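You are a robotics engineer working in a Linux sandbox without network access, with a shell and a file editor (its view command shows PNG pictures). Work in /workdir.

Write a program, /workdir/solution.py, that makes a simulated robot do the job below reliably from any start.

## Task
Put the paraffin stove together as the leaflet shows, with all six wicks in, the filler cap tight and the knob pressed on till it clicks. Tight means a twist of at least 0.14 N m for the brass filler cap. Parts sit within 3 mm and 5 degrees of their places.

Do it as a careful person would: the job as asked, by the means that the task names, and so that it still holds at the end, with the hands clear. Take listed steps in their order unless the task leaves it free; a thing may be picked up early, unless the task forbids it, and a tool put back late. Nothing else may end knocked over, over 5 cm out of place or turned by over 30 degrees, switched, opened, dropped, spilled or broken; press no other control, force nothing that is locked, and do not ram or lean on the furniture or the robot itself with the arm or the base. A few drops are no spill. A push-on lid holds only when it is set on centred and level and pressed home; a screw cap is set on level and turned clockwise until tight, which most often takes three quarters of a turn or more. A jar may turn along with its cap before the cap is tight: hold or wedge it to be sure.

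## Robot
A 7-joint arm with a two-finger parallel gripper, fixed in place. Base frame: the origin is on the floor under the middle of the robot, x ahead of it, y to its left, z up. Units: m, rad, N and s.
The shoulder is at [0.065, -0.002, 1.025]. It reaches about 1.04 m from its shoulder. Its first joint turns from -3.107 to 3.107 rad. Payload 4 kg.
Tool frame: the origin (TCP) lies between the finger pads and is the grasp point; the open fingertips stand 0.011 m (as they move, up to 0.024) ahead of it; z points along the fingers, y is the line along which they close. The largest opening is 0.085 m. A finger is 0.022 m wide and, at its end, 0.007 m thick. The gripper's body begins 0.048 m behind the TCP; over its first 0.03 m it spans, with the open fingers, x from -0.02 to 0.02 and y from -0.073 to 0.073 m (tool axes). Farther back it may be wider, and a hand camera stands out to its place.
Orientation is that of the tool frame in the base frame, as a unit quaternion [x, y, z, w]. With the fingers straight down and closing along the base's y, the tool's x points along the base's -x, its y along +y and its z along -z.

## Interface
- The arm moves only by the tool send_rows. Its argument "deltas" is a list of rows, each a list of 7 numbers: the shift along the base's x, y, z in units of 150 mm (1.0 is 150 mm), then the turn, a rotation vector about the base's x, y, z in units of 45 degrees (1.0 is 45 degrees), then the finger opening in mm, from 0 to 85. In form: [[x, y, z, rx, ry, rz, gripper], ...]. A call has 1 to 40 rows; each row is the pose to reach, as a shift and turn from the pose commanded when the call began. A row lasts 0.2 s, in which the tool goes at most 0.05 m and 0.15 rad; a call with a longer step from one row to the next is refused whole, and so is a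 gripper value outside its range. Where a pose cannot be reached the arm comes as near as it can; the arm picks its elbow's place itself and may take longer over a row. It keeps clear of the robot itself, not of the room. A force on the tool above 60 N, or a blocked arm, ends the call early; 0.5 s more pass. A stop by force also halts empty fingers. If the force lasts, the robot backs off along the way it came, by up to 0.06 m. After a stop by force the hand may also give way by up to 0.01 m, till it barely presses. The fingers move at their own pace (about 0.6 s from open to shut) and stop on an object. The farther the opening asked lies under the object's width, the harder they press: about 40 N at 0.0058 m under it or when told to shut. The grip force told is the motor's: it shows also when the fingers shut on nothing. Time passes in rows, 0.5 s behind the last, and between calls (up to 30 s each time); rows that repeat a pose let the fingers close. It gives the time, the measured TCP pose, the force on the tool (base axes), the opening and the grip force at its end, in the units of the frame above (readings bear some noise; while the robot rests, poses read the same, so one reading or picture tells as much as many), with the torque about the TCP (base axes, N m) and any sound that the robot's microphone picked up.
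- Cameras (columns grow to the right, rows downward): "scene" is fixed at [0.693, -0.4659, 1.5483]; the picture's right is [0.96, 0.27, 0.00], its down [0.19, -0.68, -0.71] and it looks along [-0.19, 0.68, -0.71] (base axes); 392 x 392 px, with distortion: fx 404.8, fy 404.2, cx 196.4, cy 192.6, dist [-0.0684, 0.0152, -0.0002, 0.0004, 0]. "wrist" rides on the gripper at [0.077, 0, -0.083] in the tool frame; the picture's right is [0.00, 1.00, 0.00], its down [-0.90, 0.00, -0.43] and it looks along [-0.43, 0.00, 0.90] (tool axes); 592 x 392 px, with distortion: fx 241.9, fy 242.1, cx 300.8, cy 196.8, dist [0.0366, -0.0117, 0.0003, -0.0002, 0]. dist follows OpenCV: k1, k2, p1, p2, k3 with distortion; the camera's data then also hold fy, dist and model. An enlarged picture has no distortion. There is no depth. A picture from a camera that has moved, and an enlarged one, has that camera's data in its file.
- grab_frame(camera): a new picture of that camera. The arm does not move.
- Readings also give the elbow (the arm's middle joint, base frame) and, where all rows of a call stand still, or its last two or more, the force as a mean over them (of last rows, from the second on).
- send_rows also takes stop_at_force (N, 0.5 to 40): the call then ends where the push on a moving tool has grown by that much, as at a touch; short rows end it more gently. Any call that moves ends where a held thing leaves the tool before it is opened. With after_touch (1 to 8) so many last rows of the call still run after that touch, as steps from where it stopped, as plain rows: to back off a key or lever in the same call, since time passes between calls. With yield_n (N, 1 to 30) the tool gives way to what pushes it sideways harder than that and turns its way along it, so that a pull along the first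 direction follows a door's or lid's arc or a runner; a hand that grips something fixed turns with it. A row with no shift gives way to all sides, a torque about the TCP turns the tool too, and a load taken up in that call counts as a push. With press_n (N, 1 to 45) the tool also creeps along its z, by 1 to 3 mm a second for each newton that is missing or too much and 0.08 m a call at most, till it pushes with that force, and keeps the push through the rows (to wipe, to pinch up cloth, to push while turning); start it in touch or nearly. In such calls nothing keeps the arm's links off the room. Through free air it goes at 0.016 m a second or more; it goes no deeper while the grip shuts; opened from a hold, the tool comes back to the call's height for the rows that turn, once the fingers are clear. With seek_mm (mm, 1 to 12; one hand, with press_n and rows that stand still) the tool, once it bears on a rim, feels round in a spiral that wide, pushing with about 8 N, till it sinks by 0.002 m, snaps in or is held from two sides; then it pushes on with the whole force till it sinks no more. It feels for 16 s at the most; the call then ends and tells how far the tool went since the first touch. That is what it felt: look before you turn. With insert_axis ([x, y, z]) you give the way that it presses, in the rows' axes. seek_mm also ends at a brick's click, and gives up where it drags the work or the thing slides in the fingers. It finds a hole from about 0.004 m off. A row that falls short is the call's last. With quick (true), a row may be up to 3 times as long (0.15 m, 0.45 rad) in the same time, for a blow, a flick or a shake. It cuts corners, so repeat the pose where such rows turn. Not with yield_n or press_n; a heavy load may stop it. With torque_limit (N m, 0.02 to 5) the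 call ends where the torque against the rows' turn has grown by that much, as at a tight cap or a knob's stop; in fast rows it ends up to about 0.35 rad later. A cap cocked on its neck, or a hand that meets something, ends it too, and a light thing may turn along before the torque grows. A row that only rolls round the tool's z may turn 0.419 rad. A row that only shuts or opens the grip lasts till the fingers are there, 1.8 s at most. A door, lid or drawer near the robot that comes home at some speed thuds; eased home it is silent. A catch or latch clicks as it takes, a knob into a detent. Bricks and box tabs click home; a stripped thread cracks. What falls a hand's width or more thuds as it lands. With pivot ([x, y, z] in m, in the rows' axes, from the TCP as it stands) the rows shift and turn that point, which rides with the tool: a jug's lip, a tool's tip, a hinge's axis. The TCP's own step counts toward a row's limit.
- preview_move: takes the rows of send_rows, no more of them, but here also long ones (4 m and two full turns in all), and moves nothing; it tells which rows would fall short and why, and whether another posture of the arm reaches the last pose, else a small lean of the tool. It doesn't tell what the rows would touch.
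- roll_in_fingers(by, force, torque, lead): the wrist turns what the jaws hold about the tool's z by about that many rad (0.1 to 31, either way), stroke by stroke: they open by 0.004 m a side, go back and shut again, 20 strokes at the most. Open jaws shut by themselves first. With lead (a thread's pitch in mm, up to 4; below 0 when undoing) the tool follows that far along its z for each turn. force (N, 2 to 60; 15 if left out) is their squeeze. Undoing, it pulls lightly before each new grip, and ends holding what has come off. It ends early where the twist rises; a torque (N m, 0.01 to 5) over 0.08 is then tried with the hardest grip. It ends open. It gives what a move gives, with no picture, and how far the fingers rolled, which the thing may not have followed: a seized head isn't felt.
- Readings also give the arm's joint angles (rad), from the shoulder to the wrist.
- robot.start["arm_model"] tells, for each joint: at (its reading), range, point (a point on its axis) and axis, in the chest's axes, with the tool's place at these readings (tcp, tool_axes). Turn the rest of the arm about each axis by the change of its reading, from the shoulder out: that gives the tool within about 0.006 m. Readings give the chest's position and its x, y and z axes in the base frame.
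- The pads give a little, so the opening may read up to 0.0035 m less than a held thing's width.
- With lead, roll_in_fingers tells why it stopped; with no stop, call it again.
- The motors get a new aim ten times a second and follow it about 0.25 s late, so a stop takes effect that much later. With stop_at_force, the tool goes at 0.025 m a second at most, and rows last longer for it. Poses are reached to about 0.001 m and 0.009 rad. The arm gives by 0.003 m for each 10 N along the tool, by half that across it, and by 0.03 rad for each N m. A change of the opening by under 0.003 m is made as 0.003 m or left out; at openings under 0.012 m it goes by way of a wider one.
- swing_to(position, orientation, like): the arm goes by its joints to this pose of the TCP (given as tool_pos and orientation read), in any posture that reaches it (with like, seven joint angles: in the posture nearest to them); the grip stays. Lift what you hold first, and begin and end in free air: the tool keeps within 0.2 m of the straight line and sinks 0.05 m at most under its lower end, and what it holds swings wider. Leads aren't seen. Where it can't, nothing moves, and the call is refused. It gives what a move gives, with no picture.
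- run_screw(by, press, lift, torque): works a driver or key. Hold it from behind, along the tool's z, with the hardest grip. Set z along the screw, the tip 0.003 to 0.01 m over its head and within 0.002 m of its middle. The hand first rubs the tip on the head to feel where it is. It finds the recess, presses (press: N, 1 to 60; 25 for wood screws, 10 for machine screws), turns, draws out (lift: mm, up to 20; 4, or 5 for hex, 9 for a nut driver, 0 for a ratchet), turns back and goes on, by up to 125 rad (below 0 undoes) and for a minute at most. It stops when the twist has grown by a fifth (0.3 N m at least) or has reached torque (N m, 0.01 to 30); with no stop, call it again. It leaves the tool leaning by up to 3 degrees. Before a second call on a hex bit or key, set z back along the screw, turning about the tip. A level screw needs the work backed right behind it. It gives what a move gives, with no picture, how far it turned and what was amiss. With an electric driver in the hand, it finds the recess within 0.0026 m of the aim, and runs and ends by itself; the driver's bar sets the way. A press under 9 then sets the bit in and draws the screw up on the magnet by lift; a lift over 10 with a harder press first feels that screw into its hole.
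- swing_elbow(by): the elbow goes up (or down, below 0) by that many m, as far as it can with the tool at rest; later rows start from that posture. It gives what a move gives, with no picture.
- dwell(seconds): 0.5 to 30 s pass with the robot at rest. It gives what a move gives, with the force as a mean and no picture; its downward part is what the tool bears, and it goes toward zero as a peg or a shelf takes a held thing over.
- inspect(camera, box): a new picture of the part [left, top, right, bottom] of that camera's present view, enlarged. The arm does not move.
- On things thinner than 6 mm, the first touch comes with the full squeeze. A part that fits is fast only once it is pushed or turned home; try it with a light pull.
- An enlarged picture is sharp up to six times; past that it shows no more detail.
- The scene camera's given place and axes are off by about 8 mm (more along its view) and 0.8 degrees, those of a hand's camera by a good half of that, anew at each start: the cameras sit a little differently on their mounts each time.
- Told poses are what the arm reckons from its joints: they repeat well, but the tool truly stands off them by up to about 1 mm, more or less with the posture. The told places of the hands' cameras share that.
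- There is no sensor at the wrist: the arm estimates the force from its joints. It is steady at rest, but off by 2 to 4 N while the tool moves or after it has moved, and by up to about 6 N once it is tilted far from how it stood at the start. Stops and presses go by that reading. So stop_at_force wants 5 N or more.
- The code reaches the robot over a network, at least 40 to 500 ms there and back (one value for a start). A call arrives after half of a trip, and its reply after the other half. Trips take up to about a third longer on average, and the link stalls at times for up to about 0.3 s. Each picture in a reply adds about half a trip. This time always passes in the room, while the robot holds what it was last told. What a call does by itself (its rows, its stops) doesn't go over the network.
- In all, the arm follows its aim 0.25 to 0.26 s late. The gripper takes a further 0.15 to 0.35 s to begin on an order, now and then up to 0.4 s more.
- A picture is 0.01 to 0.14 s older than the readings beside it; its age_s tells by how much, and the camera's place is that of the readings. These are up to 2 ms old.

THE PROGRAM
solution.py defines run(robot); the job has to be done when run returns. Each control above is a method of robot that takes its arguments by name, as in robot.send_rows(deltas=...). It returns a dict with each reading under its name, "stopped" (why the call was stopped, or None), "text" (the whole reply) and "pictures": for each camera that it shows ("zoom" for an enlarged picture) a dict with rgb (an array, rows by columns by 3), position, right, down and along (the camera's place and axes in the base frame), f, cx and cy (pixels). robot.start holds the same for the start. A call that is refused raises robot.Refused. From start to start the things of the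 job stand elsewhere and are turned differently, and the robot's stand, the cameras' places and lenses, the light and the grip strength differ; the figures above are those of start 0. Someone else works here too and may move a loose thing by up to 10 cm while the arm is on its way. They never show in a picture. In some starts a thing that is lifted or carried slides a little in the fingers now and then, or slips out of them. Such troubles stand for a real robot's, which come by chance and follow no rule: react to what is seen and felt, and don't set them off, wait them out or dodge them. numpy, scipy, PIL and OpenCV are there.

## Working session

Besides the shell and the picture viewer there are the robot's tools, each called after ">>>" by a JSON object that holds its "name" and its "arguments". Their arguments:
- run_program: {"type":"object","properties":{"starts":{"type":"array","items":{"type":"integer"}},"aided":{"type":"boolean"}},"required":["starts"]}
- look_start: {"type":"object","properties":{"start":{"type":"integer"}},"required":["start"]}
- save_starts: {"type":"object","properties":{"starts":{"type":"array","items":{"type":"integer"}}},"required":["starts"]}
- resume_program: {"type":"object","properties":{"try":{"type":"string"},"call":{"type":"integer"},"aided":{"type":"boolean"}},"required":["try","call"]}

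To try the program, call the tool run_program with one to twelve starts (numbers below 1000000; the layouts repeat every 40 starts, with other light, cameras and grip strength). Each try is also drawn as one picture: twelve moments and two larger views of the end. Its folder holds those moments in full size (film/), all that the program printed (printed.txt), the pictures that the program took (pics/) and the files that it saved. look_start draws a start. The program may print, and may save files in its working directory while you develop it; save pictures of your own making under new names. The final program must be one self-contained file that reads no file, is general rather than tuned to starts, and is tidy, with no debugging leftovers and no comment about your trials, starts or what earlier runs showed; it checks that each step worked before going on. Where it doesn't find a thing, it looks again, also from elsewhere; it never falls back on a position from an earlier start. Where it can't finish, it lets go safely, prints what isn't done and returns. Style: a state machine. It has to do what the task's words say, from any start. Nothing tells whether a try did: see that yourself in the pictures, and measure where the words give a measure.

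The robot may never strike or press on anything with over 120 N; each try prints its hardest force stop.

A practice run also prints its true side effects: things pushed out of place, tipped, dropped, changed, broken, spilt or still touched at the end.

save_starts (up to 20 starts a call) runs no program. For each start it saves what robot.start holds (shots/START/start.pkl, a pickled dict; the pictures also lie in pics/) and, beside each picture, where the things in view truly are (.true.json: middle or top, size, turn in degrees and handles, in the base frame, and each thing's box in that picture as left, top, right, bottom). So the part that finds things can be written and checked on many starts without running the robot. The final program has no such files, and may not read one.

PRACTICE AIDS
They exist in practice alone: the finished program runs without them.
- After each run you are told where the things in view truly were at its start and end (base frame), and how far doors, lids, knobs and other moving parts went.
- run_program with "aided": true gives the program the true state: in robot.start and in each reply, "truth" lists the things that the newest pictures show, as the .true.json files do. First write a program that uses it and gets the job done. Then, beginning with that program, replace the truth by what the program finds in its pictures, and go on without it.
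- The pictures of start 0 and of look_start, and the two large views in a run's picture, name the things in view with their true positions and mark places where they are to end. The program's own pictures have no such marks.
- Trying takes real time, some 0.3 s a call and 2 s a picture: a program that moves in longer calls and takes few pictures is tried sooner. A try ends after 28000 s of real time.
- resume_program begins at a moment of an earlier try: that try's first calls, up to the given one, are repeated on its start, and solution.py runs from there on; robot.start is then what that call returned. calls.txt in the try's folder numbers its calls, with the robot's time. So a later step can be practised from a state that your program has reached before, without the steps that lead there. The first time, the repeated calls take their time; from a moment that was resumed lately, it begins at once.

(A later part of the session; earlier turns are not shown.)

```bash
cd /workdir; cat src/f_room.py
```

```text
# ---------------------------------------------------------------- the room

class Thing:
    """Something on the table. Its pose is None while it is not known where it is."""

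    def __init__(self, kind):
        self.kind, self.shape = kind, kind.shape
        self.pose = None
        self.last_seen = None   # where its middle was when it got lost
        self.base = None        # the tank or rack that it stands in
        self.step = None        # the step on whose seat it sits

    @property
    def rods(self):
        return place_rods(self.pose, self.shape.rods)

    @property
    def skin(self):
        return apply(self.pose, self.shape.skin)

    @property
    def middle(self):
        return apply(self.pose, self.shape.middle)

    def lose(self):
        if self.pose is not None:
            self.last_seen = self.middle
        self.pose = self.base = self.step = None


class Ground:
    """Maps of the table with these things on it: how high they rise, and how far it is from bare table's border."""

    STEP = 2.5 * MM

    def __init__(self, room, things):
        self.table, self.corner = room.table, room.map_points[0, :2]
        free = cv2.resize(room.free.astype(np.uint8), None, fx=MAP_STEP / self.STEP, fy=MAP_STEP / self.STEP)
        self.heights = np.full(free.shape, room.table, np.float32)
        for thing in things:
            points = apply(thing.pose, thing.shape.surface(0.8 * self.STEP))
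            np.maximum.at(self.heights, self._cells(points), points[:, 2])
        bare = (free > 0) & ~ndimage.binary_fill_holes(self.heights > room.table + MM)
        self.clearances = ndimage.distance_transform_edt(bare) * self.STEP
        self.on_table = free > 0

    def _cells(self, points):
        cells = np.clip((points[..., :2] - self.corner) / self.STEP + 0.5, 0, len(self.heights) - 1).astype(int)
        return cells[..., 0], cells[..., 1]

    def lifts(self, points, shifts=NO_SHIFT, heights=None):
        """For each level shift of these points: how far they have to rise to rest on the ground."""
        heights, strides = self.heights if heights is None else heights, (len(self.heights), 1)
        cells, steps = np.transpose(self._cells(points)), np.round(shifts[:, :2] / self.STEP).astype(int)
        under = heights.take((cells @ strides)[:, None] + steps @ strides, mode="clip")
        return (under - points[:, 2:].astype(np.float32)).max(0, initial=-np.inf)

    @cached_property
    def props(self):
        """How high the ground rises at or just beside each place."""
        return cv2.dilate(self.heights, np.ones((5, 5)))

    def rests(self, underside, pose, shape, shifts, step):
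        """Those of the level shifts of a shape at which it has support at both ends, each with the lift onto it."""
        middle = apply(pose, shape.middle)
        shifts = shifts[self.on_table[self._cells(middle + shifts)]]
        lifts = self.lifts(underside, shifts)
        ahead = (underside - middle) @ compass(bearing(axis(pose))) > 0
        for half in (underside[ahead], underside[~ahead]):
            held_up = self.lifts(half, shifts, self.props) > lifts - 2.5 * step
            shifts, lifts = shifts[held_up], lifts[held_up]
        return shifts + np.outer(lifts, UP)

    def clearance(self, points):
        return self.clearances[self._cells(points)]

    def hazard(self, points):
        """How bad it would be if something fell at these places: least on bare table, most beside the table."""
        return np.exp(-self.clearance(points) / 0.03) + 4 * ~self.on_table[self._cells(points)]


MAP_STEP = 0.01


class Room:
    """What is known of the table and the things on it."""

    def __init__(self):
        self.table = 0.74       # the usual height, till it is measured
        self.tank, self.rack = Thing(TANK), Thing(RACK)
        self.parts = [Thing(step.kind) for step in STEPS]
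        self.clutter = NO_RODS  # a fence round all that is not part of the job
        self.map_points = self.free = None

    def known(self, without=()):
        return [t for t in (self.tank, self.rack, *self.parts) if t.pose is not None and t not in without]

    def rods(self, without=()):
        return np.vstack([NO_RODS, *(thing.rods for thing in self.known(without))])

    def obstacles(self, without=()):
        return np.vstack([self.rods(without), self.clutter])

    def ground(self, without=()):
        return Ground(self, self.known(without))

    def relocate(self, thing, pose):
        """Gives a thing a new pose and takes along what stands in it."""
        for part in self.parts:
            if part.base is thing:
                part.pose = pose @ inverse(thing.pose) @ part.pose
        thing.pose = pose

    def seated(self, kind=None):
        return [part for part in self.parts if part.step is not None and kind in (None, part.kind)]

    def loose(self, kind=None):
        return [part for part in self.parts if part.step is None and kind in (None, part.kind)]

    def open_steps(self, kind=None):
        taken = [part.step for part in self.seated()]
        return [step for step in STEPS if kind in (None, step.kind) and not any(step is other for other in taken)]

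    def stove(self):
        """The shape of the tank with all that sits on it, less what lies in the dark at the foot of the chimney."""
        shape = Shape()
        for thing in (self.tank, *self.seated()):
            shape.include(thing.shape, inverse(self.tank.pose) @ thing.pose)
        if self.seated(CHIMNEY):
            shape.edges, shape.paints = (marks[(norm(marks[:, :2]) > 57.5 * MM) | (marks[:, 2] > 130 * MM)]
                                         for marks in (shape.edges, shape.paints))
        return shape

    def seat(self, step):
        """Where the step's part belongs. The pan support goes where the ring truly lies."""
        seat = self.tank.pose @ frame(step.seat * MM)
        for ring in self.seated(RING) if step.kind is PAN else ():
            seat[:2, 3] = ring.pose[:2, 3]
        return seat

    def is_on_seat(self, pose, step):
        seat, symmetry = self.seat(step), step.kind.symmetry
        off = origin(pose) - origin(seat)
        off[2] -= np.clip(off[2], -step.sink * MM, 0)
        return (norm(off) < 2.6 * MM and tilt_of(pose) < 4 * DEG
                and (not symmetry or abs(wrap(yaw(pose) - yaw(seat), symmetry)) < 4 * DEG))

    def empty_holes(self):
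        """The poses of things that would stand in the rack's empty holes."""
        holes = [] if self.rack.pose is None else rack_holes(self.rack.pose)
        return [hole for hole in holes if all(flat_distance(origin(hole), origin(part.pose)) > 0.015
                                              for part in self.parts if part.base is self.rack)]

    def nests_for(self, kind):
        """The poses of a part of this kind on each free seat and in each empty hole."""
        seats = [moved(self.seat(step), -UP * sunk * MM) for step in self.open_steps(kind) for sunk in {0, step.sink}]
        return seats + (self.empty_holes() if kind in (WICK, LEG) else [])

    def has_space_for(self, thing, pose, slack=2.5 * MM):
        """Whether a thing at this pose would keep out of the table and of all other things."""
        rods = self.rods(without=[thing, *(part for part in self.parts if part.base is thing)])
        points = apply(pose, thing.shape.surface(thing.shape.extent / 6))
        depths = np.minimum(rod_distances(points, rods).min(1), points[:, 2] - self.table)
        return np.percentile(depths, 10) > -slack

    def map_clutter(self, views):
        """Fences off whatever else stands on the table, as high as the pictures allow it to be."""
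        levels = np.arange(0, 0.31, 0.02)
        points = grid(0.7, MAP_STEP) + at_height(origin(self.tank.pose), self.table)
        square = (round(len(points) ** 0.5),) * 2
        rods = self.rods()
        columns = columns_over(rods)
        spans = norm(points[:, None, :2] - columns[:, :2])
        gaps = (spans - columns[:, 2]).min(1)
        seeds = points[(gaps > 0.012) & (gaps < 0.024)]
        empty, seen = np.zeros((len(levels), len(points)), bool), np.zeros(len(points), bool)
        for view in views:
            visible = seeds[view.unhidden(seeds, rods)]
            bare = view.region_of(visible[view.looks("grey", visible)])
            red, _, blue = cv2.split(view.smooth)
            low = cv2.erode((red > 1.75 * blue + 5).astype(np.uint8), np.ones((3, 3))) > 0
            for k, level in enumerate(levels):
                pixels = view.project(points + UP * level)
                inside = np.nonzero(view.holds(pixels))[0]
                inside = inside[view.unhidden(points[inside] + UP * level, NO_RODS if k else rods)]
                across, down = pixels[inside].astype(int).T
                empty[k, inside] |= bare[down, across] | (low[down, across] & (k > 0))
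                seen[inside] |= k == 0
        shadows = (spans - 1.25 * columns[:, 2]).min(1) < 0.022
        free = (empty[0] | shadows).reshape(square)
        taken = ndimage.binary_opening(seen.reshape(square) & ~free, np.ones((3, 3)))
        fence = np.nonzero((taken & ndimage.binary_dilation(free, iterations=3)).ravel())[0]
        toward_robot = points[fence] + np.linspace(0.03, 0.3, 28)[:, None, None] * unit(SHOULDER - points[fence])
        cells = np.clip((toward_robot - points[0])[..., :2] / MAP_STEP, 0, square[0] - 1).round().astype(int)
        fence = fence[empty[0].reshape(square)[cells[..., 0], cells[..., 1]].any(0)]
        heights = np.where(empty.any(0), levels[empty.argmax(0)], levels[-1])
        self.clutter = np.array([[*points[k], *UP, heights[k], 0, MAP_STEP / 2] for k in fence]).reshape(-1, 9)
        bare = ndimage.binary_opening(empty[0].reshape(square), np.ones((2, 2))) | (gaps < 0).reshape(square)
        outline = cv2.convexHull(cv2.findNonZero(bare.astype(np.uint8)))
        within = cv2.fillConvexPoly(np.zeros(square, np.uint8), outline, 1) > 0
        self.map_points, self.free = points, ndimage.binary_closing(free, np.ones((3, 3))) & within


def rack_holes(pose):
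    return [pose @ frame(hole * MM) for hole in RACK_HOLES]


# ---------------------------------------------------------------- ways through the room

def crowding(balls, rods, table):
    """A cost that grows as these balls come near the rods or the table, and steeply once they would touch."""
    rods = rods[norm(rods[:, :2] - balls[0, :2]) < 0.27 + rods[:, 8] + rods[:, 6] * norm(rods[:, 3:5])]
    over_table = np.where(balls[:, 3] > 6 * MM, balls[:, 2] - table, np.inf)
    gaps = (np.minimum(rod_distances(balls[:, :3], rods).min(1, initial=1), over_table) - balls[:, 3]) / MM
    wanted = 7 + balls[:, 3] / MM * 0.6
    return 3 * (np.maximum(1 - gaps / wanted, 0) ** 2).max() + np.clip(1 - gaps.min(), 0, 30)


def lift_needed(balls, columns, floor, margin):
    """How far these balls have to rise to be over the floor, and to pass over the columns with this margin."""
    columns = columns[norm(columns[:, :2] - balls[0, :2]) < 0.35 + columns[:, 2]]
    aside = norm(balls[:, None, :2] - columns[:, :2]) - columns[:, 2]
    room = (balls[:, 3:] + margin) ** 2 - np.maximum(aside, 0) ** 2
    rise = columns[:, 3] + np.sqrt(np.maximum(room, 0)) - balls[:, 2:3]
    return max((floor + balls[:, 3] - balls[:, 2]).max(), rise[room > 0].max(initial=-np.inf))


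def arch_over(heights, spacing):
    """Heights, at least those given, that rise once and sink once and are nowhere very steep."""
    apart = abs(np.subtract.outer(*[np.arange(len(heights))] * 2))
    raised = (heights - 1.5 * spacing * np.maximum(apart - 1, 0)).max(1)
    return np.minimum(np.maximum.accumulate(raised), np.maximum.accumulate(raised[::-1])[::-1])


def route(start, goal, balls, columns, table, spacing, ground=None):
    """Tool poses that lead from above the start, over everything, to above the goal.

    Given the ground, the way keeps the last ball, which stands for the load, over bare table where it can.
    """
    travel = (origin(goal) - origin(start))[:2]
    length = max(norm(travel), 0.2 * turn_along(blend(start, goal, np.linspace(0, 1, 5))))
    shares = np.linspace(0, 1, int(length / spacing) + 2)
    straight = blend(start, goal, shares)
    aside = compass(bearing(travel) + np.pi / 2) * min(0.3 * norm(travel), 0.1)
    lowest = balls[place_balls(start, balls)[:, 2].argmin(), :3]
    choices = []
    for early, late in sorted(product(range(-2, 3), repeat=2), key=norm):
        bows = 3 * shares * (1 - shares) * (early * (1 - shares) + late * shares)
        poses = [moved(pose, aside * bow) for pose, bow in zip(straight, bows)]
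        heights = np.array([pose[2, 3] + lift_needed(place_balls(pose, balls), columns, table + 0.035, 0.012)
                            for pose in poses])
        heights[[0, -1]] = np.maximum(heights[[0, -1]], (start[2, 3], goal[2, 3]))
        poses = [within_reach(moved(pose, UP * (z - pose[2, 3])), lowest)
                 for pose, z in zip(poses, arch_over(heights, spacing))]
        path = np.array([apply(pose, balls[-1, :3]) for pose in (start, *poses, goal)])
        hazard = ground.hazard(path[1:]) * (0.5 + 10 * (path[1:, 2] - table)) if ground else 0
        cost = (norm(np.diff(path, axis=0)) * (0.5 + hazard)).sum()
        out_of_reach = sum(np.isinf(strain(pose)) for pose in poses[1:])
        choices.append((cost + out_of_reach, poses))
        if not ground and not out_of_reach and heights.max() < table + 0.38:
            break
    return min(choices, key=lambda choice: choice[0])[1]


def viewpoint(point, distance, heading, arm, room, slant=16 * DEG):
    """A tool pose from which the wrist camera looks down on a point, clear of the fingers, with about this heading."""
    sight_line = apply(frame(rotvec=(0, -12 * DEG, 0)), UP)
    rods, balls, choices = room.obstacles(), hand_balls(arm.opening), []
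    for turn, pitch, extra in product(np.arange(-90, 91, 15) * DEG, np.arange(0, 51, 8) * DEG, (0, 0.06, 0.12)):
        tool = hand_down((0, 0, 0), heading + turn, pitch)
        tool = moved(tool, point - apply(tool, origin(arm.camera_in_tool) + sight_line * (distance + extra)))
        choices.append((strain(tool) + 1.5 * abs(turn) + 3 * abs(pitch - slant) + 12 * extra, tool))
    cost, tool = cheapest(choices, lambda pose: 3 * crowding(place_balls(pose, balls + (0, 0, 0, 0.02)), rods, 0))
    if np.isinf(cost):
        raise Trouble("there is no place to look from")
    return tool


def cheapest(choices, surcharge, bound=np.inf):
    """Of these pairs of a cost and a choice, the one that is cheapest with its surcharge, if it is under the bound."""
    best = (bound, None)
    for cost, choice in sorted(choices, key=lambda pair: pair[0]):
        if cost >= best[0]:
            break
        best = min(best, (cost + surcharge(choice), choice), key=lambda pair: pair[0])
    return best


# ---------------------------------------------------------------- how to grip a part, and where to take it

OPEN_BY, RELEASE_BY = 14 * MM, 9 * MM   # how much wider than a part the jaws are on the way to it, and on leaving it
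STEEPEST = 56 * DEG                     # between the fingers and the vertical

# held: the part's pose in the tool's frame once the jaws are shut. Grips of one family hold the part alike.
Grip = namedtuple("Grip", "tool held width opening family")
Setting = namedtuple("Setting", "tool on_seat")


def turns_by(period):
    return np.arange(0, 2 * np.pi - 1e-6, period or 15 * DEG)


def resting(shape, rotvec):
    """The shape, turned, with its middle over the origin and its lowest point level with it."""
    pose = frame(rotvec=rotvec) @ frame(-shape.middle)
    return moved(pose, -UP * apply(pose, shape.skin)[:, 2].min())


def finger_corners(width, spare):
    """Points at the fingertips, in the tool's frame, while the jaws close on this width from so much wider."""
    return np.array([(x, side * (width / 2 + gap), fingertip(width)) for x in (-0.011, 0, 0.011) for side in (-1, 1)
                     for gap in (2 * MM, spare / 2, spare / 2 + 6 * MM)])


class Planner:
    """Finds how to take a part to its seat or, failing that, to a place from where it can be taken there."""

    def __init__(self, room, part, step, failed, detours):
        self.room, self.part, self.kind, self.failed, self.detours = room, part, part.kind, failed, detours
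        self.rods, self.ground = room.obstacles(without=[part]), room.ground(without=[part])
        lifts = range(0, step.drop + 1, 7) if step else []
        self.seats = [(0.05 * lift, moved(room.seat(step), UP * lift * MM)) for lift in lifts]

    def crowding(self, tool, opening):
        """How crowded the hand is at a pose and on the way by which it comes there."""
        balls = hand_balls(opening)
        balls = place_balls(tool, np.vstack([balls, balls[::2] - (0, 0, 0.03, 0)]))
        return crowding(balls, self.rods, self.room.table)

    def awkwardness(self, tool):
        """What a pose costs the arm, and more if one like it has gone wrong."""
        alike = [other for other in self.failed
                 if norm(origin(other) - origin(tool)) < 0.04 and turn_along([tool, other]) < 0.5]
        return strain(tool) + min(strain(drawn_back(tool, 0.04)), 3) + 2 * len(alike)

    def hands_on(self, pose, hold, leans):
        """For each way to take a hold from above: its lean and turn, the tool's pose, and the part's in the tool."""
        if not self.kind.symmetry and tilt_of(pose) > 3 * DEG:
            pose = pose @ spin(bearing(pose[2]))
        contact = np.multiply(hold.contact, MM)
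        slew = turned(np.eye(4), np.multiply(hold.slew, DEG), contact)
        for lean in leans:
            if hold.leans[0] <= abs(lean) <= hold.leans[1]:
                own = frame(contact, (hold.roll * DEG, 0, 0)) @ hand_down((0, 0, 0), 0, lean * DEG)
                own = own @ frame(UP * (GRIP_DEPTH - fingertip(hold.width * MM)))
                for turn in turns_by(self.kind.grip_turn):
                    tool = pose @ spin(turn) @ slew @ own
                    if -tool[2, 2] > np.cos(STEEPEST):
                        yield lean, turn, tool, inverse(spin(turn) @ own)

    def grips(self, pose, leans=range(-175, 181, 5), spares=(OPEN_BY, OPEN_BY / 2)):
        """Ways to grip the part at a pose, each with what it costs in itself."""
        kind = self.kind
        for (number, hold), spare in product(enumerate(kind.holds), spares):
            width = hold.width * MM
            corners = finger_corners(width, spare)
            for lean, turn, tool, held in self.hands_on(pose, hold, leans):
                lift = max(self.ground.lifts(apply(tool, corners))[0] + np.clip(width / 8, MM, 2.5 * MM), 0)
                if lift < (6 + 6.5 * np.sin(tilt_of(tool))) * MM:
                    cost = hold.cost + 3 * (spare < OPEN_BY) + 0.02 * abs(lean - kind.lean / DEG)
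                    cost += 0.1 * lift / MM + 3 * abs(tool[2, 1]) * (lift > 0)
                    family = (lean, number, turn if kind.symmetry else 0, round(lift / 0.004))
                    grip = Grip(moved(tool, UP * lift), moved(held, -tool[2, :3] * lift), width, width + spare, family)
                    yield cost + self.awkwardness(grip.tool), grip

    def free_spots(self, count):
        """Places on bare table near the part and in easy reach, each with a cost."""
        points = self.room.map_points
        costs = (40 * np.maximum(self.kind.shape.extent + 0.06 - self.ground.clearance(points), 0)
                 + norm((points - self.part.middle)[:, :2])
                 + 15 * np.maximum(abs(norm((points - SHOULDER)[:, :2]) - 0.54) - 0.08, 0))
        for _ in range(count):
            spot = points[costs.argmin()]
            yield costs.min(), spot
            costs[norm(points - spot) < 0.07] = np.inf

    @cached_property
    def resting_places(self):
        """Poses on bare table, each with a cost that includes that of a grip which takes the part on from there."""
        shape, best = self.kind.shape, []
        for tilt in self.kind.tilts[self.kind is LEG:]:
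            places, quarters = [], round(tilt / 90)
            for (cost, spot), turn in product(self.free_spots(14), turns_by(30 * DEG) if quarters == 1 else [0.0]):
                pose = moved(resting(shape, compass(turn) * tilt * DEG), spot)
                if self.ground.clearance(apply(pose, shape.skin)).min() > 0.012:
                    grips = list(self.grips(pose, ([0, 15], [45], [135])[quarters], [OPEN_BY]))
                    cost += cheapest(grips, lambda grip: 1.5 * self.crowding(grip.tool, grip.opening), 12)[0]
                    places.append((cost + (4, 7, 22)[quarters] + 3 * self.detours, pose))
            best += sorted(places, key=lambda place: place[0])[:30 if quarters == 1 else 3]
        return best

    def setting_among(self, goals, held, width, on_seat, bound):
        best, corners = (bound, None), finger_corners(width, RELEASE_BY)
        for cost, pose in sorted(goals, key=lambda goal: goal[0]):
            if cost < best[0]:
                choices = []
                for tool in [pose @ spin(turn) @ inverse(held) for turn in turns_by(self.kind.symmetry)]:
                    if -tool[2, 2] > np.cos(STEEPEST):
                        fall = max(self.room.table - 1.5 * MM - apply(tool, corners)[:, 2].min(), 0)
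                        tool, backward = moved(tool, UP * fall), on_seat * max(-pitch_of(tool) / DEG - 5, 0)
                        choices.append((cost + self.awkwardness(tool) + fall / MM + 0.15 * backward,
                                        Setting(tool, on_seat)))
                found = cheapest(choices, lambda setting: self.crowding(setting.tool, width + RELEASE_BY), best[0])
                best = found if found[1] else best
        return best

    def best_setting(self, held, width, bound=np.inf, aside=False):
        """The cost of setting down a part that is held so, and how to do it; on bare table if it is to go aside."""
        direct = self.setting_among([] if aside else self.seats, held, width, True, bound)
        detour = self.setting_among(self.resting_places if direct[0] > 4 else [], held, width, False, direct[0])
        return detour if detour[1] else direct

    def best_grip(self):
        """The cost of the best grip with what follows from it, and the grip."""
        settings = {}

        def surcharge(grip):
            cost = self.crowding(grip.tool, grip.opening)
            if cost < 10 and grip.family not in settings:
                settings[grip.family] = self.best_setting(grip.held, grip.width, 40)[0]
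            return 1.5 * cost + settings[grip.family] if cost < 10 else np.inf

        poses = [self.part.pose] + [self.kind.shape.flipped(self.part.pose)] * self.kind.reversible
        return cheapest([choice for pose in poses for choice in self.grips(pose)], surcharge, 40)

    def shoves(self):
        """Pairs of tool poses between which the shut fingers push the part toward more room, each with a cost."""
        points, corners = apply(self.part.pose, self.kind.shape.surface(4 * MM)), finger_corners(0, 0)
        rods = self.rods[rod_distances(self.part.middle, self.rods) < self.kind.shape.extent + 0.08]

        def gaps(shift):
            return rod_distances(points + shift, rods).min(1, initial=0.03)

        for ahead, length in product(circle(24), (0.015, 0.035)):
            if min(gaps(ahead * length * share).min() for share in (0.3, 0.6, 1)) < min(gaps(0).min(), 0) - 2 * MM:
                continue
            gain = gaps(ahead * length).mean() - gaps(0).mean()
            cost = self.ground.hazard(self.part.middle + ahead * (length + 0.02)) - 400 * gain
            struck = points[abs((points - self.part.middle) @ np.cross(UP, ahead)) < 7 * MM]
            rear = self.part.middle + ahead * ((struck - self.part.middle) @ ahead).min()
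            for heading, lean in product(turns_by(90 * DEG) + bearing(ahead), grid(15 * DEG, 15 * DEG)):
                tool = frame(rear, lean) @ hand_down((0, 0, 0), heading) @ frame(-UP * fingertip(0))
                tips = apply(tool, corners)
                back = ahead * ((rear - tips) @ ahead).min()
                shifts = np.linspace(back - ahead * 5 * MM, back + ahead * length, 8)
                lift = max(self.ground.lifts(tips, shifts).max(), points[:, 2].min() - tips[:, 2].min()) + 2 * MM
                if rear[2] + lift < struck[:, 2].max() - 3 * MM:
                    tools = [moved(tool, shift + UP * lift) for shift in shifts[[0, -1]]]
                    yield cost + 3 * norm(lean) + self.awkwardness(tools[0]), tools

    def best_shove(self):
        return cheapest(self.shoves(), lambda tools: max(self.crowding(tool, 0) for tool in tools), 12)[1]
```

```bash
cd /workdir; cat src/g_eyes.py
```

```text
# ---------------------------------------------------------------- looking for things

SURE, CLEAR, LIKELY, STILL_THERE = 0.5, 0.4, 0.3, 0.2   # scores at which a match counts, by how wide the search was


def search_step(kind):
    return float(np.clip(kind.shape.extent / 14, 2.5 * MM, 6 * MM))


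def stances_of(kind, leaning):
    """The ways in which a thing rests on a bare table, or those in which it leans on something."""
    angle = 2 * search_step(kind) / kind.shape.extent
    tilts = np.multiply(kind.tilts, DEG)
    if leaning:
        tilts = [tilt for tilt in np.arange(angle, max(tilts.max(), 88 * DEG), angle)
                 if abs(tilts - tilt).min() > angle / 2]
    spins = np.arange(0, kind.symmetry, 8 * DEG) if kind.symmetry and not leaning else [0]
    return [turned(resting(kind.shape, direction * tilt), UP * turn, np.zeros(3))
            for tilt in tilts for direction in circle(int(2 * np.pi * np.sin(tilt) / angle) + 1) for turn in spins]


def levelled(kind, pose):
    """The pose at the tilt at which a thing rests on level ground, if there is such a tilt near its own."""
    for tilt in np.multiply(kind.tilts, DEG):
        if abs(tilt - tilt_of(pose)) < 15 * DEG:
            side = compass(bearing(axis(pose)) + np.pi / 2)
            return turned(pose, side * (tilt - tilt_of(pose)), apply(pose, kind.shape.middle))
    return None


def gleams(views, shape, pose):
    """Whether the top of a standing thing is much brighter than the table round it."""
    rings = circle(16) * shape.extent * 0.3 + 2 * shape.middle, circle(16) * shape.extent * 1.2
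    top, table = (np.concatenate([view.brightness(apply(pose, ring)) for view in views]) for ring in rings)
    return min(len(top), len(table)) > 0 and np.median(top) > 1.45 * np.median(table)


def turn_matters(kind, pose):
    return bool(kind.symmetry) or np.sin(tilt_of(pose)) > 0.1


class Eyes:
    """Keeps the room up to date with the cameras."""

    def __init__(self, arm, room):
        self.arm, self.room = arm, room

    def cruise_over(self, tool):
        """Takes the empty hand to above a pose, keeping over things even if they have been shifted."""
        arm, room = self.arm, self.room
        columns = np.vstack([columns_over(room.rods()) + (0, 0, 0.07, 0), columns_over(room.clutter) + (0, 0, 0.01, 0)])
        arm.travel(route(arm.tool, tool, hand_balls(arm.opening), columns, room.table, 0.04))

    def look_at(self, point, distance, turn=0.0, slant=16 * DEG):
        tool = viewpoint(point, distance, azimuth_of(point) + turn, self.arm, self.room, slant)
        self.cruise_over(tool)
        if norm(origin(tool) - origin(self.arm.tool)) > 5 * MM:
            self.arm.move(tool, step=0.02)

    def cells_round(self, centre, radius):
        """The squares of the table within reach and within this radius."""
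        cells = grid(radius, CELL) + at_height(centre, self.room.table)
        return [cell for cell in cells
                if flat_distance(cell, centre) < radius + CELL / 2 and flat_distance(cell, SHOULDER) < 1.05]

    # ---- the tank

    def green_places(self, view):
        """Where a picture shows large green things, the largest first."""
        green = COLOURS["green"](*cv2.split(view.smooth)).astype(np.uint8)
        green = cv2.morphologyEx(green, cv2.MORPH_CLOSE, np.ones((7, 7)))
        _, _, stats, centres = cv2.connectedComponentsWithStats(green)
        order = [k for k in np.argsort(-stats[:, cv2.CC_STAT_AREA]) if k and stats[k, cv2.CC_STAT_AREA] > 150]
        places = view.on_plane(centres[order], self.room.table + 0.06)
        return [place for place in places if 0.25 < flat_distance(place, SHOULDER) < 0.95][:3]

    def spot_tank(self):
        """Looks for the bare tank, at any height near the table's, among the green things in the wrist's view."""
        view = self.arm.photo()
        stances = [frame(UP * lift, UP * turn) for lift in (-0.025, 0, 0.025) for turn in turns_by(12 * DEG)]
        cells = [at_height(place, self.room.table) for place in self.green_places(view)]
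        for rough in scan([view], TANK.shape, stances, cells, 3 * MM, 2):
            close = self.arm.photo(apply(rough.pose, TANK.shape.skin), 0.02)
            found = self.apparent_tank(close, rough.pose, (0, 120, 240))
            if found.score > 0.45:
                return found.pose
        return None

    def apparent_tank(self, view, pose, turns=(0,)):
        """The pose at which the tank appears in one picture, whatever the error of the camera's mount."""
        poses = [moved(pose, UP * lift * MM) @ spin((turn + trim) * DEG)
                 for lift in (-12, -6, 0, 6, 12) for turn in turns for trim in (-4, 0, 4)]
        rough = best_match([view], TANK.shape, poses, grid(0.021, 1.5 * MM), 1.5 * MM)
        return fit([view], TANK.shape, rough.pose, (5, 5, 8, 1, 1, 3), reaches=(2, 1.5, 1, 0.6))

    def calibrate(self):
        """Sees the tank from several sides, and so learns the camera's mount and the table's height."""
        room, views, apparent = self.room, [], []
        for turn, distance, slant in ((0, 0.3, 48), (75, 0.26, 40), (0, 0.2, 0), (-75, 0.26, 40)):
            self.look_at(apply(room.tank.pose, UP * DECK * MM), distance, turn * DEG, slant * DEG)
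            views.append(self.arm.photo(room.tank.skin, 0.012))
            apparent.append(self.apparent_tank(views[-1], room.tank.pose).pose)
        level = frame(origin(apparent[0]), UP * yaw(apparent[0]))
        found = fit(views, TANK.shape, level, (20, 20, 20, 0.05, 0.05, 3), apparent=apparent)
        if min(match([view], TANK.shape, found.pose).score for view in views) < 0.55:
            self.arm.mount.offset = np.eye(4)
            return False
        room.tank.pose, room.table = found.pose, found.pose[2, 3]
        return True

    def stove_near(self, pose, views, reach):
        """The best match of the tank, with all that sits on it, near a pose."""
        room = self.room
        blockers = room.rods(without=[room.tank, *room.seated()])
        found = settle(views, room.stove(), pose, reach, 6 * DEG, blockers)
        if room.seated(RING):
            return found
        seated = [place_rods(found.pose @ inverse(room.tank.pose), part.rods) for part in room.seated()]
        bare = fit(views, TANK.shape, found.pose, (0.7, 0.7, 0.2, 0, 0, 0.5), blockers=np.vstack([blockers, *seated]),
                   reaches=(0.8, 0.5))
        return found._replace(pose=bare.pose)

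    def measure_stove(self, spot=None):
        """Finds the tank again from where the hand is, with a closer look at a spot. Tells whether it is in view."""
        arm, room = self.arm, self.room
        views = [arm.photo(room.tank.skin, 0.01)] + ([] if spot is None else [arm.photo([spot], 0.04)])
        found = self.stove_near(room.tank.pose, views, 8 * MM)
        if found.score < LIKELY:
            view = arm.photo()
            stances = [spin(yaw(room.tank.pose) + turn * DEG) for turn in range(-42, 43, 6)]
            cells, blockers = self.cells_round(room.tank.middle, CELL), room.rods(without=[room.tank, *room.seated()])
            rough = scan([view], room.stove(), stances, cells, 3 * MM, 4, blockers=blockers)
            other = best_of(self.stove_near(candidate.pose, [view], 5 * MM) for candidate in rough)
            if norm(origin(other.pose) - origin(found.pose)) > 6 * MM:
                other = self.stove_near(other.pose, [arm.photo(apply(other.pose, TANK.shape.skin), 0.01)], 5 * MM)
                found = other if other.score > found.score else found
        if found.score > 0.16:
            room.relocate(room.tank, frame(at_height(origin(found.pose), room.table), UP * yaw(found.pose)))
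        return found.score > 0.16

    def find_stove(self):
        """Takes the empty hand over the stove and measures it, from other sides too if need be."""
        for turn, distance, slant in ((0, 0.3, 24), (60, 0.36, 32), (-60, 0.36, 32)):
            self.look_at(apply(self.room.tank.pose, UP * DECK * MM), distance, turn * DEG, slant * DEG)
            if self.measure_stove():
                return
        raise Trouble("the tank is not to be seen")

    # ---- the loose parts

    def find_standing(self, thing, views, cells):
        """Searches these cells for a thing that stands upright on the table."""
        kind, room = thing.kind, self.room
        stances = [spin(turn) for turn in np.arange(0, kind.symmetry or 1e-6, 10 * DEG)]
        turn, step = (6 * DEG, 5 * MM) if kind.symmetry else (0, 2.5 * MM)
        rough = [other.pose for other in scan(views, kind.shape, stances, cells, step, 20)]
        found = [settle(views, kind.shape, pose, 8 * MM, turn)
                 for pose in [pose for pose in rough if room.has_space_for(thing, pose, 6 * MM)][:8]]
        if kind is RACK:
            found = [rack._replace(score=0.2 + min(rack.score, self.contents_of(rack.pose, views))) for rack in found]
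        if kind is INNER:   # the leaflet shows a dark sleeve; a bright one of the same size is not the stove's
            found = [other for other in found if not gleams(views, kind.shape, other.pose)]
        best = clearest(other for other in found if room.has_space_for(thing, other.pose))
        if best.score > CLEAR:
            thing.pose = moved(best.pose, UP * (room.table - best.pose[2, 3]))

    def contents_of(self, rack, views):
        """The score of the clearest wick or leg in the holes of a rack at this pose."""
        return max(best_match(views, kind.shape, rack_holes(rack), grid(2 * MM, MM)).score for kind in (WICK, LEG))

    def read_rack(self, turn):
        """Sees which holes of the rack hold legs and which wicks."""
        room, rack = self.room, self.room.rack
        across = wrap(yaw(rack.pose) + np.pi / 2 - azimuth_of(rack.middle), np.pi)
        self.look_at(apply(rack.pose, UP * 0.04), 0.3, across + turn)
        views = [self.arm.photo(np.vstack([rack.skin, rack.skin + UP * 0.13]), 0.005)]
        room.relocate(rack, settle(views, RACK.shape, rack.pose, 8 * MM, 4 * DEG).pose)
        for kind in (LEG, WICK):
            found = [settle(views, kind.shape, hole, 3 * MM, blockers=room.rods()) for hole in room.empty_holes()]
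            wanted = [part for part in room.loose(kind) if part.pose is None]
            for part, best in zip(wanted, sorted(found, key=lambda other: -other.score)):
                if best.score > 0.18:
                    part.pose, part.base = best.pose, rack

    def follow_rack(self):
        """Measures the rack again, and takes along what stands in it. Tells whether it has been moved."""
        room, rack = self.room, self.room.rack
        self.look_at(rack.middle, 0.36)
        views, before = [self.arm.photo([rack.middle], 0.22)], rack.pose
        stances = [spin(yaw(before) + turn * DEG) for turn in range(-40, 41, 8)]
        rough = scan(views, RACK.shape, stances, self.cells_round(rack.middle, CELL), 5 * MM, 3)
        found = clearest(settle(views, RACK.shape, other.pose, 8 * MM, 6 * DEG) for other in rough)
        if found.score > LIKELY and RACK.shape.apart(found.pose, before) > 6 * MM:
            room.relocate(rack, found.pose)
        return rack.pose is not before

    def table_places(self, offsets):
        """Places on the table, given by how far they lie to the left of the tank and beyond it; and the way beyond."""
        tank = origin(self.room.tank.pose)
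        beyond = yaw(self.room.tank.pose) + np.pi / 2
        beyond = beyond if abs(wrap(beyond - azimuth_of(tank))) < 40 * DEG else azimuth_of(tank)
        return [tank + compass(beyond + np.pi / 2) * left + compass(beyond) * ahead for left, ahead in offsets], beyond

    def survey(self, round_number):
        """Looks over the table on both sides of the tank for all that is missing; each round from other places."""
        arm, room = self.arm, self.room
        shift = ((0, 0), (0.1, -0.08), (-0.1, 0.06))[round_number % 3]
        places, beyond = self.table_places(np.add([(0.33, 0.1), (0.1, 0.02), (-0.18, 0.07), (-0.4, 0.02)], shift))
        wide, close = [], []
        for place in places:
            self.look_at(place, 0.44, beyond - azimuth_of(place))
            wide.append(arm.photo())
            close += [arm.photo([place + compass(beyond) * depth], 0.17) for depth in (-0.12, 0.08)]
        cells = [cell for cell in self.cells_round(room.tank.middle, 0.7)
                 if any(view.holds(view.project(cell), -40) for view in close)]
        for thing in sorted([*room.loose(), room.rack], key=lambda other: -other.shape.extent):
            if thing.pose is None and thing.kind not in (WICK, LEG):
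                self.find_standing(thing, close, cells)
        if room.rack.pose is not None and any(part.pose is None for part in room.loose(WICK) + room.loose(LEG)):
            self.read_rack((0, 40, -40)[round_number % 3] * DEG)
        room.map_clutter(wide)

    def look_round(self, place, margin, spread):
        """Pictures of a place from above and from two sides."""
        views = []
        for turn, slant in ((spread, 40), (0, 12), (-spread, 40)):
            self.look_at(place, 0.3, turn * DEG, slant * DEG)
            views.append(self.arm.photo([place], margin))
        return views

    def refine(self, part, views, poses, place, reach):
        """Matches of a part that lies about as in one of these poses, or in a nest within reach of a place."""
        kind, shape, step, blockers = part.kind, part.shape, search_step(part.kind), self.room.rods()
        nested = [settle(views, shape, nest, 2 * MM, 2 * DEG * bool(kind.symmetry), blockers)
                  for nest in self.room.nests_for(kind) if flat_distance(origin(nest), place) < reach]
        found = [other._replace(size=1.1 * other.size) for other in nested]
        for pose in poses:
            askew = polish(views, shape, pose, step, np.arange(0, kind.symmetry or 1e-6, 4 * DEG), blockers)
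            level = levelled(kind, askew.pose)
            loose = [askew._replace(size=0.9 * askew.size)]
            if level is not None:
                level = moved(level, UP * self.room.ground().lifts(shape.underside(level, 3 * MM))[0])
                loose.append(settle(views, shape, level, 2 * step, 4 * DEG * turn_matters(kind, level), blockers))
            found += [other for other in loose if self.room.has_space_for(part, other.pose)]
        return found

    def locate(self, part, views, place, rejected):
        """Poses near a place in which a part may lie, whatever it lies on; the clearest first."""
        shape, step, ground, found = part.shape, search_step(part.kind), self.room.ground(), []
        for leaning in (False, True):
            rough = scan(views, shape, stances_of(part.kind, leaning), self.cells_round(place, CELL), step, 10, ground)
            found += self.refine(part, views, [other.pose for other in rough], place, 0 if leaning else 0.18)
            distinct = []
            for other in sorted(found, key=lambda other: -other.merit):
                taken = rejected + [apply(better.pose, shape.middle) for better in distinct]
                if other.score > STILL_THERE and all(norm(apply(other.pose, shape.middle) - at) > 0.02 for at in taken):
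                    distinct.append(other)
            if any(other.score > SURE for other in distinct):
                break
        return [other.pose for other in sorted(distinct, key=lambda other: -other.score)]

    def confirm(self, part, pose):
        """The best match, in close pictures, of a part that seems to lie at a pose or the other way round."""
        shape, place = part.shape, apply(pose, part.shape.middle)
        views = self.look_round(place, 1.1 * shape.extent + 0.015, 55)
        flips = [shape.flipped(pose) @ frame(UP * shift * shape.extent / 6) for shift in (-1, 0, 1)]
        return clearest(best_of(self.refine(part, views, [start], place, 0.02))
                        for start in [pose] + flips * (not part.kind.reversible))

    def search(self, part):
        """Looks for a part where it was last seen, then all over the table. Tells whether it has been found."""
        room, rejected, best = self.room, [], NO_MATCH
        places, _ = self.table_places(product((-0.42, -0.21, 0, 0.21, 0.42), (-0.1, 0.11)))
        if part.last_seen is not None:
            last = at_height(part.last_seen, room.table)
            places = [last, last] + sorted(places, key=lambda place: norm(place - last))
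        for number, place in enumerate(places):
            if 0.25 < flat_distance(place, SHOULDER) < 0.95 and best.score < SURE:
                place = place + UP * (0.06 if flat_distance(place, room.tank.middle) < 0.12 else 0.02)
                views = self.look_round(place, 0.14, 30 if number == 1 else 75)
                for pose in self.locate(part, views, place, rejected)[:3]:
                    if best.score < SURE:
                        rejected.append(apply(pose, part.shape.middle))
                        best = clearest([best, self.confirm(part, pose)])
        part.pose = best.pose if best.score > CLEAR else None
        return part.pose is not None

    def measure_loose(self, part):
        """Measures a loose part near its last place. Tells whether it is there, as far as the hand's shade lets."""
        views = [self.arm.photo(part.skin, 0.012)]
        turn = 4 * DEG * turn_matters(part.kind, part.pose)
        found = settle(views, part.shape, part.pose, 8 * MM, turn, self.room.rods(without=[part]))
        if found.score > STILL_THERE:
            part.pose = found.pose
        return found.score > STILL_THERE or views[0].rgb.mean() < 18

    def measure_held(self, part, gripped):
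        """The pose in the tool's frame of a part that was gripped so, and whether it has slid in the fingers since."""
        arm, shape = self.arm, part.shape
        pose = arm.tool @ gripped
        pads = arm.tool @ frame(UP * (fingertip(arm.width) - GRIP_DEPTH), (0, -pitch_of(arm.tool), 0))
        views = [arm.photo(apply(pose, shape.skin), 0.014)]
        steady, rocked = (fit(views, shape, start, (0.7, 0.4, 0.2, 1.5, 2, 1.5), pads)
                          for start in (pose, hunt(views, shape, pose, (0, 0, 0, 4, 3, 6), pads).pose))
        steady = rocked if rocked.merit > 1.15 * steady.merit + 1 else steady
        starts = [turned(moved(pose, -UP * drop * MM), pads[:3, 1] * angle * DEG, origin(pads))
                  for angle, drop in product(range(-28, 29, 14), (0, 12, 28))]
        slid = [hunt(views, shape, start, (2.5, 0, 8, 9, 8, 6), pads) for start in starts]
        slid = [other for other in slid if other.score > STILL_THERE
                and between_pads(apply(inverse(arm.tool) @ other.pose, shape.surface(3 * MM)), arm.width).any()]
        slid = best_of(fit(views, shape, other.pose, (0.8, 0.6, 2, 1.5, 3, 1.5), pads)
                       for other in sorted(slid, key=lambda other: -other.merit)[:3])
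        return inverse(arm.tool) @ (slid if slid.beats(steady) else steady).pose, slid.beats(steady)

    def measure_seated(self, part, play_up=0.2):
        """The best match of a part that should lie on its seat, but may have got caught over it."""
        views, blockers = [self.arm.photo(part.skin, 0.01)], self.room.rods(without=[part])
        shape, turn = part.shape, 2 * bool(part.kind.symmetry)
        rough = match(views, shape, part.pose, grid(4 * MM, MM), MM, blockers)
        home = fit(views, shape, rough.pose, (1, 1, play_up, 1, 1, turn), blockers=blockers)
        rough = hunt(views, shape, moved(part.pose, UP * 6 * MM), (4, 4, 7, 7, 7, 2 * turn), part.pose, blockers)
        caught = fit(views, shape, rough.pose, (1, 1, 1, 1, 1, turn), blockers=blockers)
        return caught if caught.beats(home) and home.score < SURE else home
```

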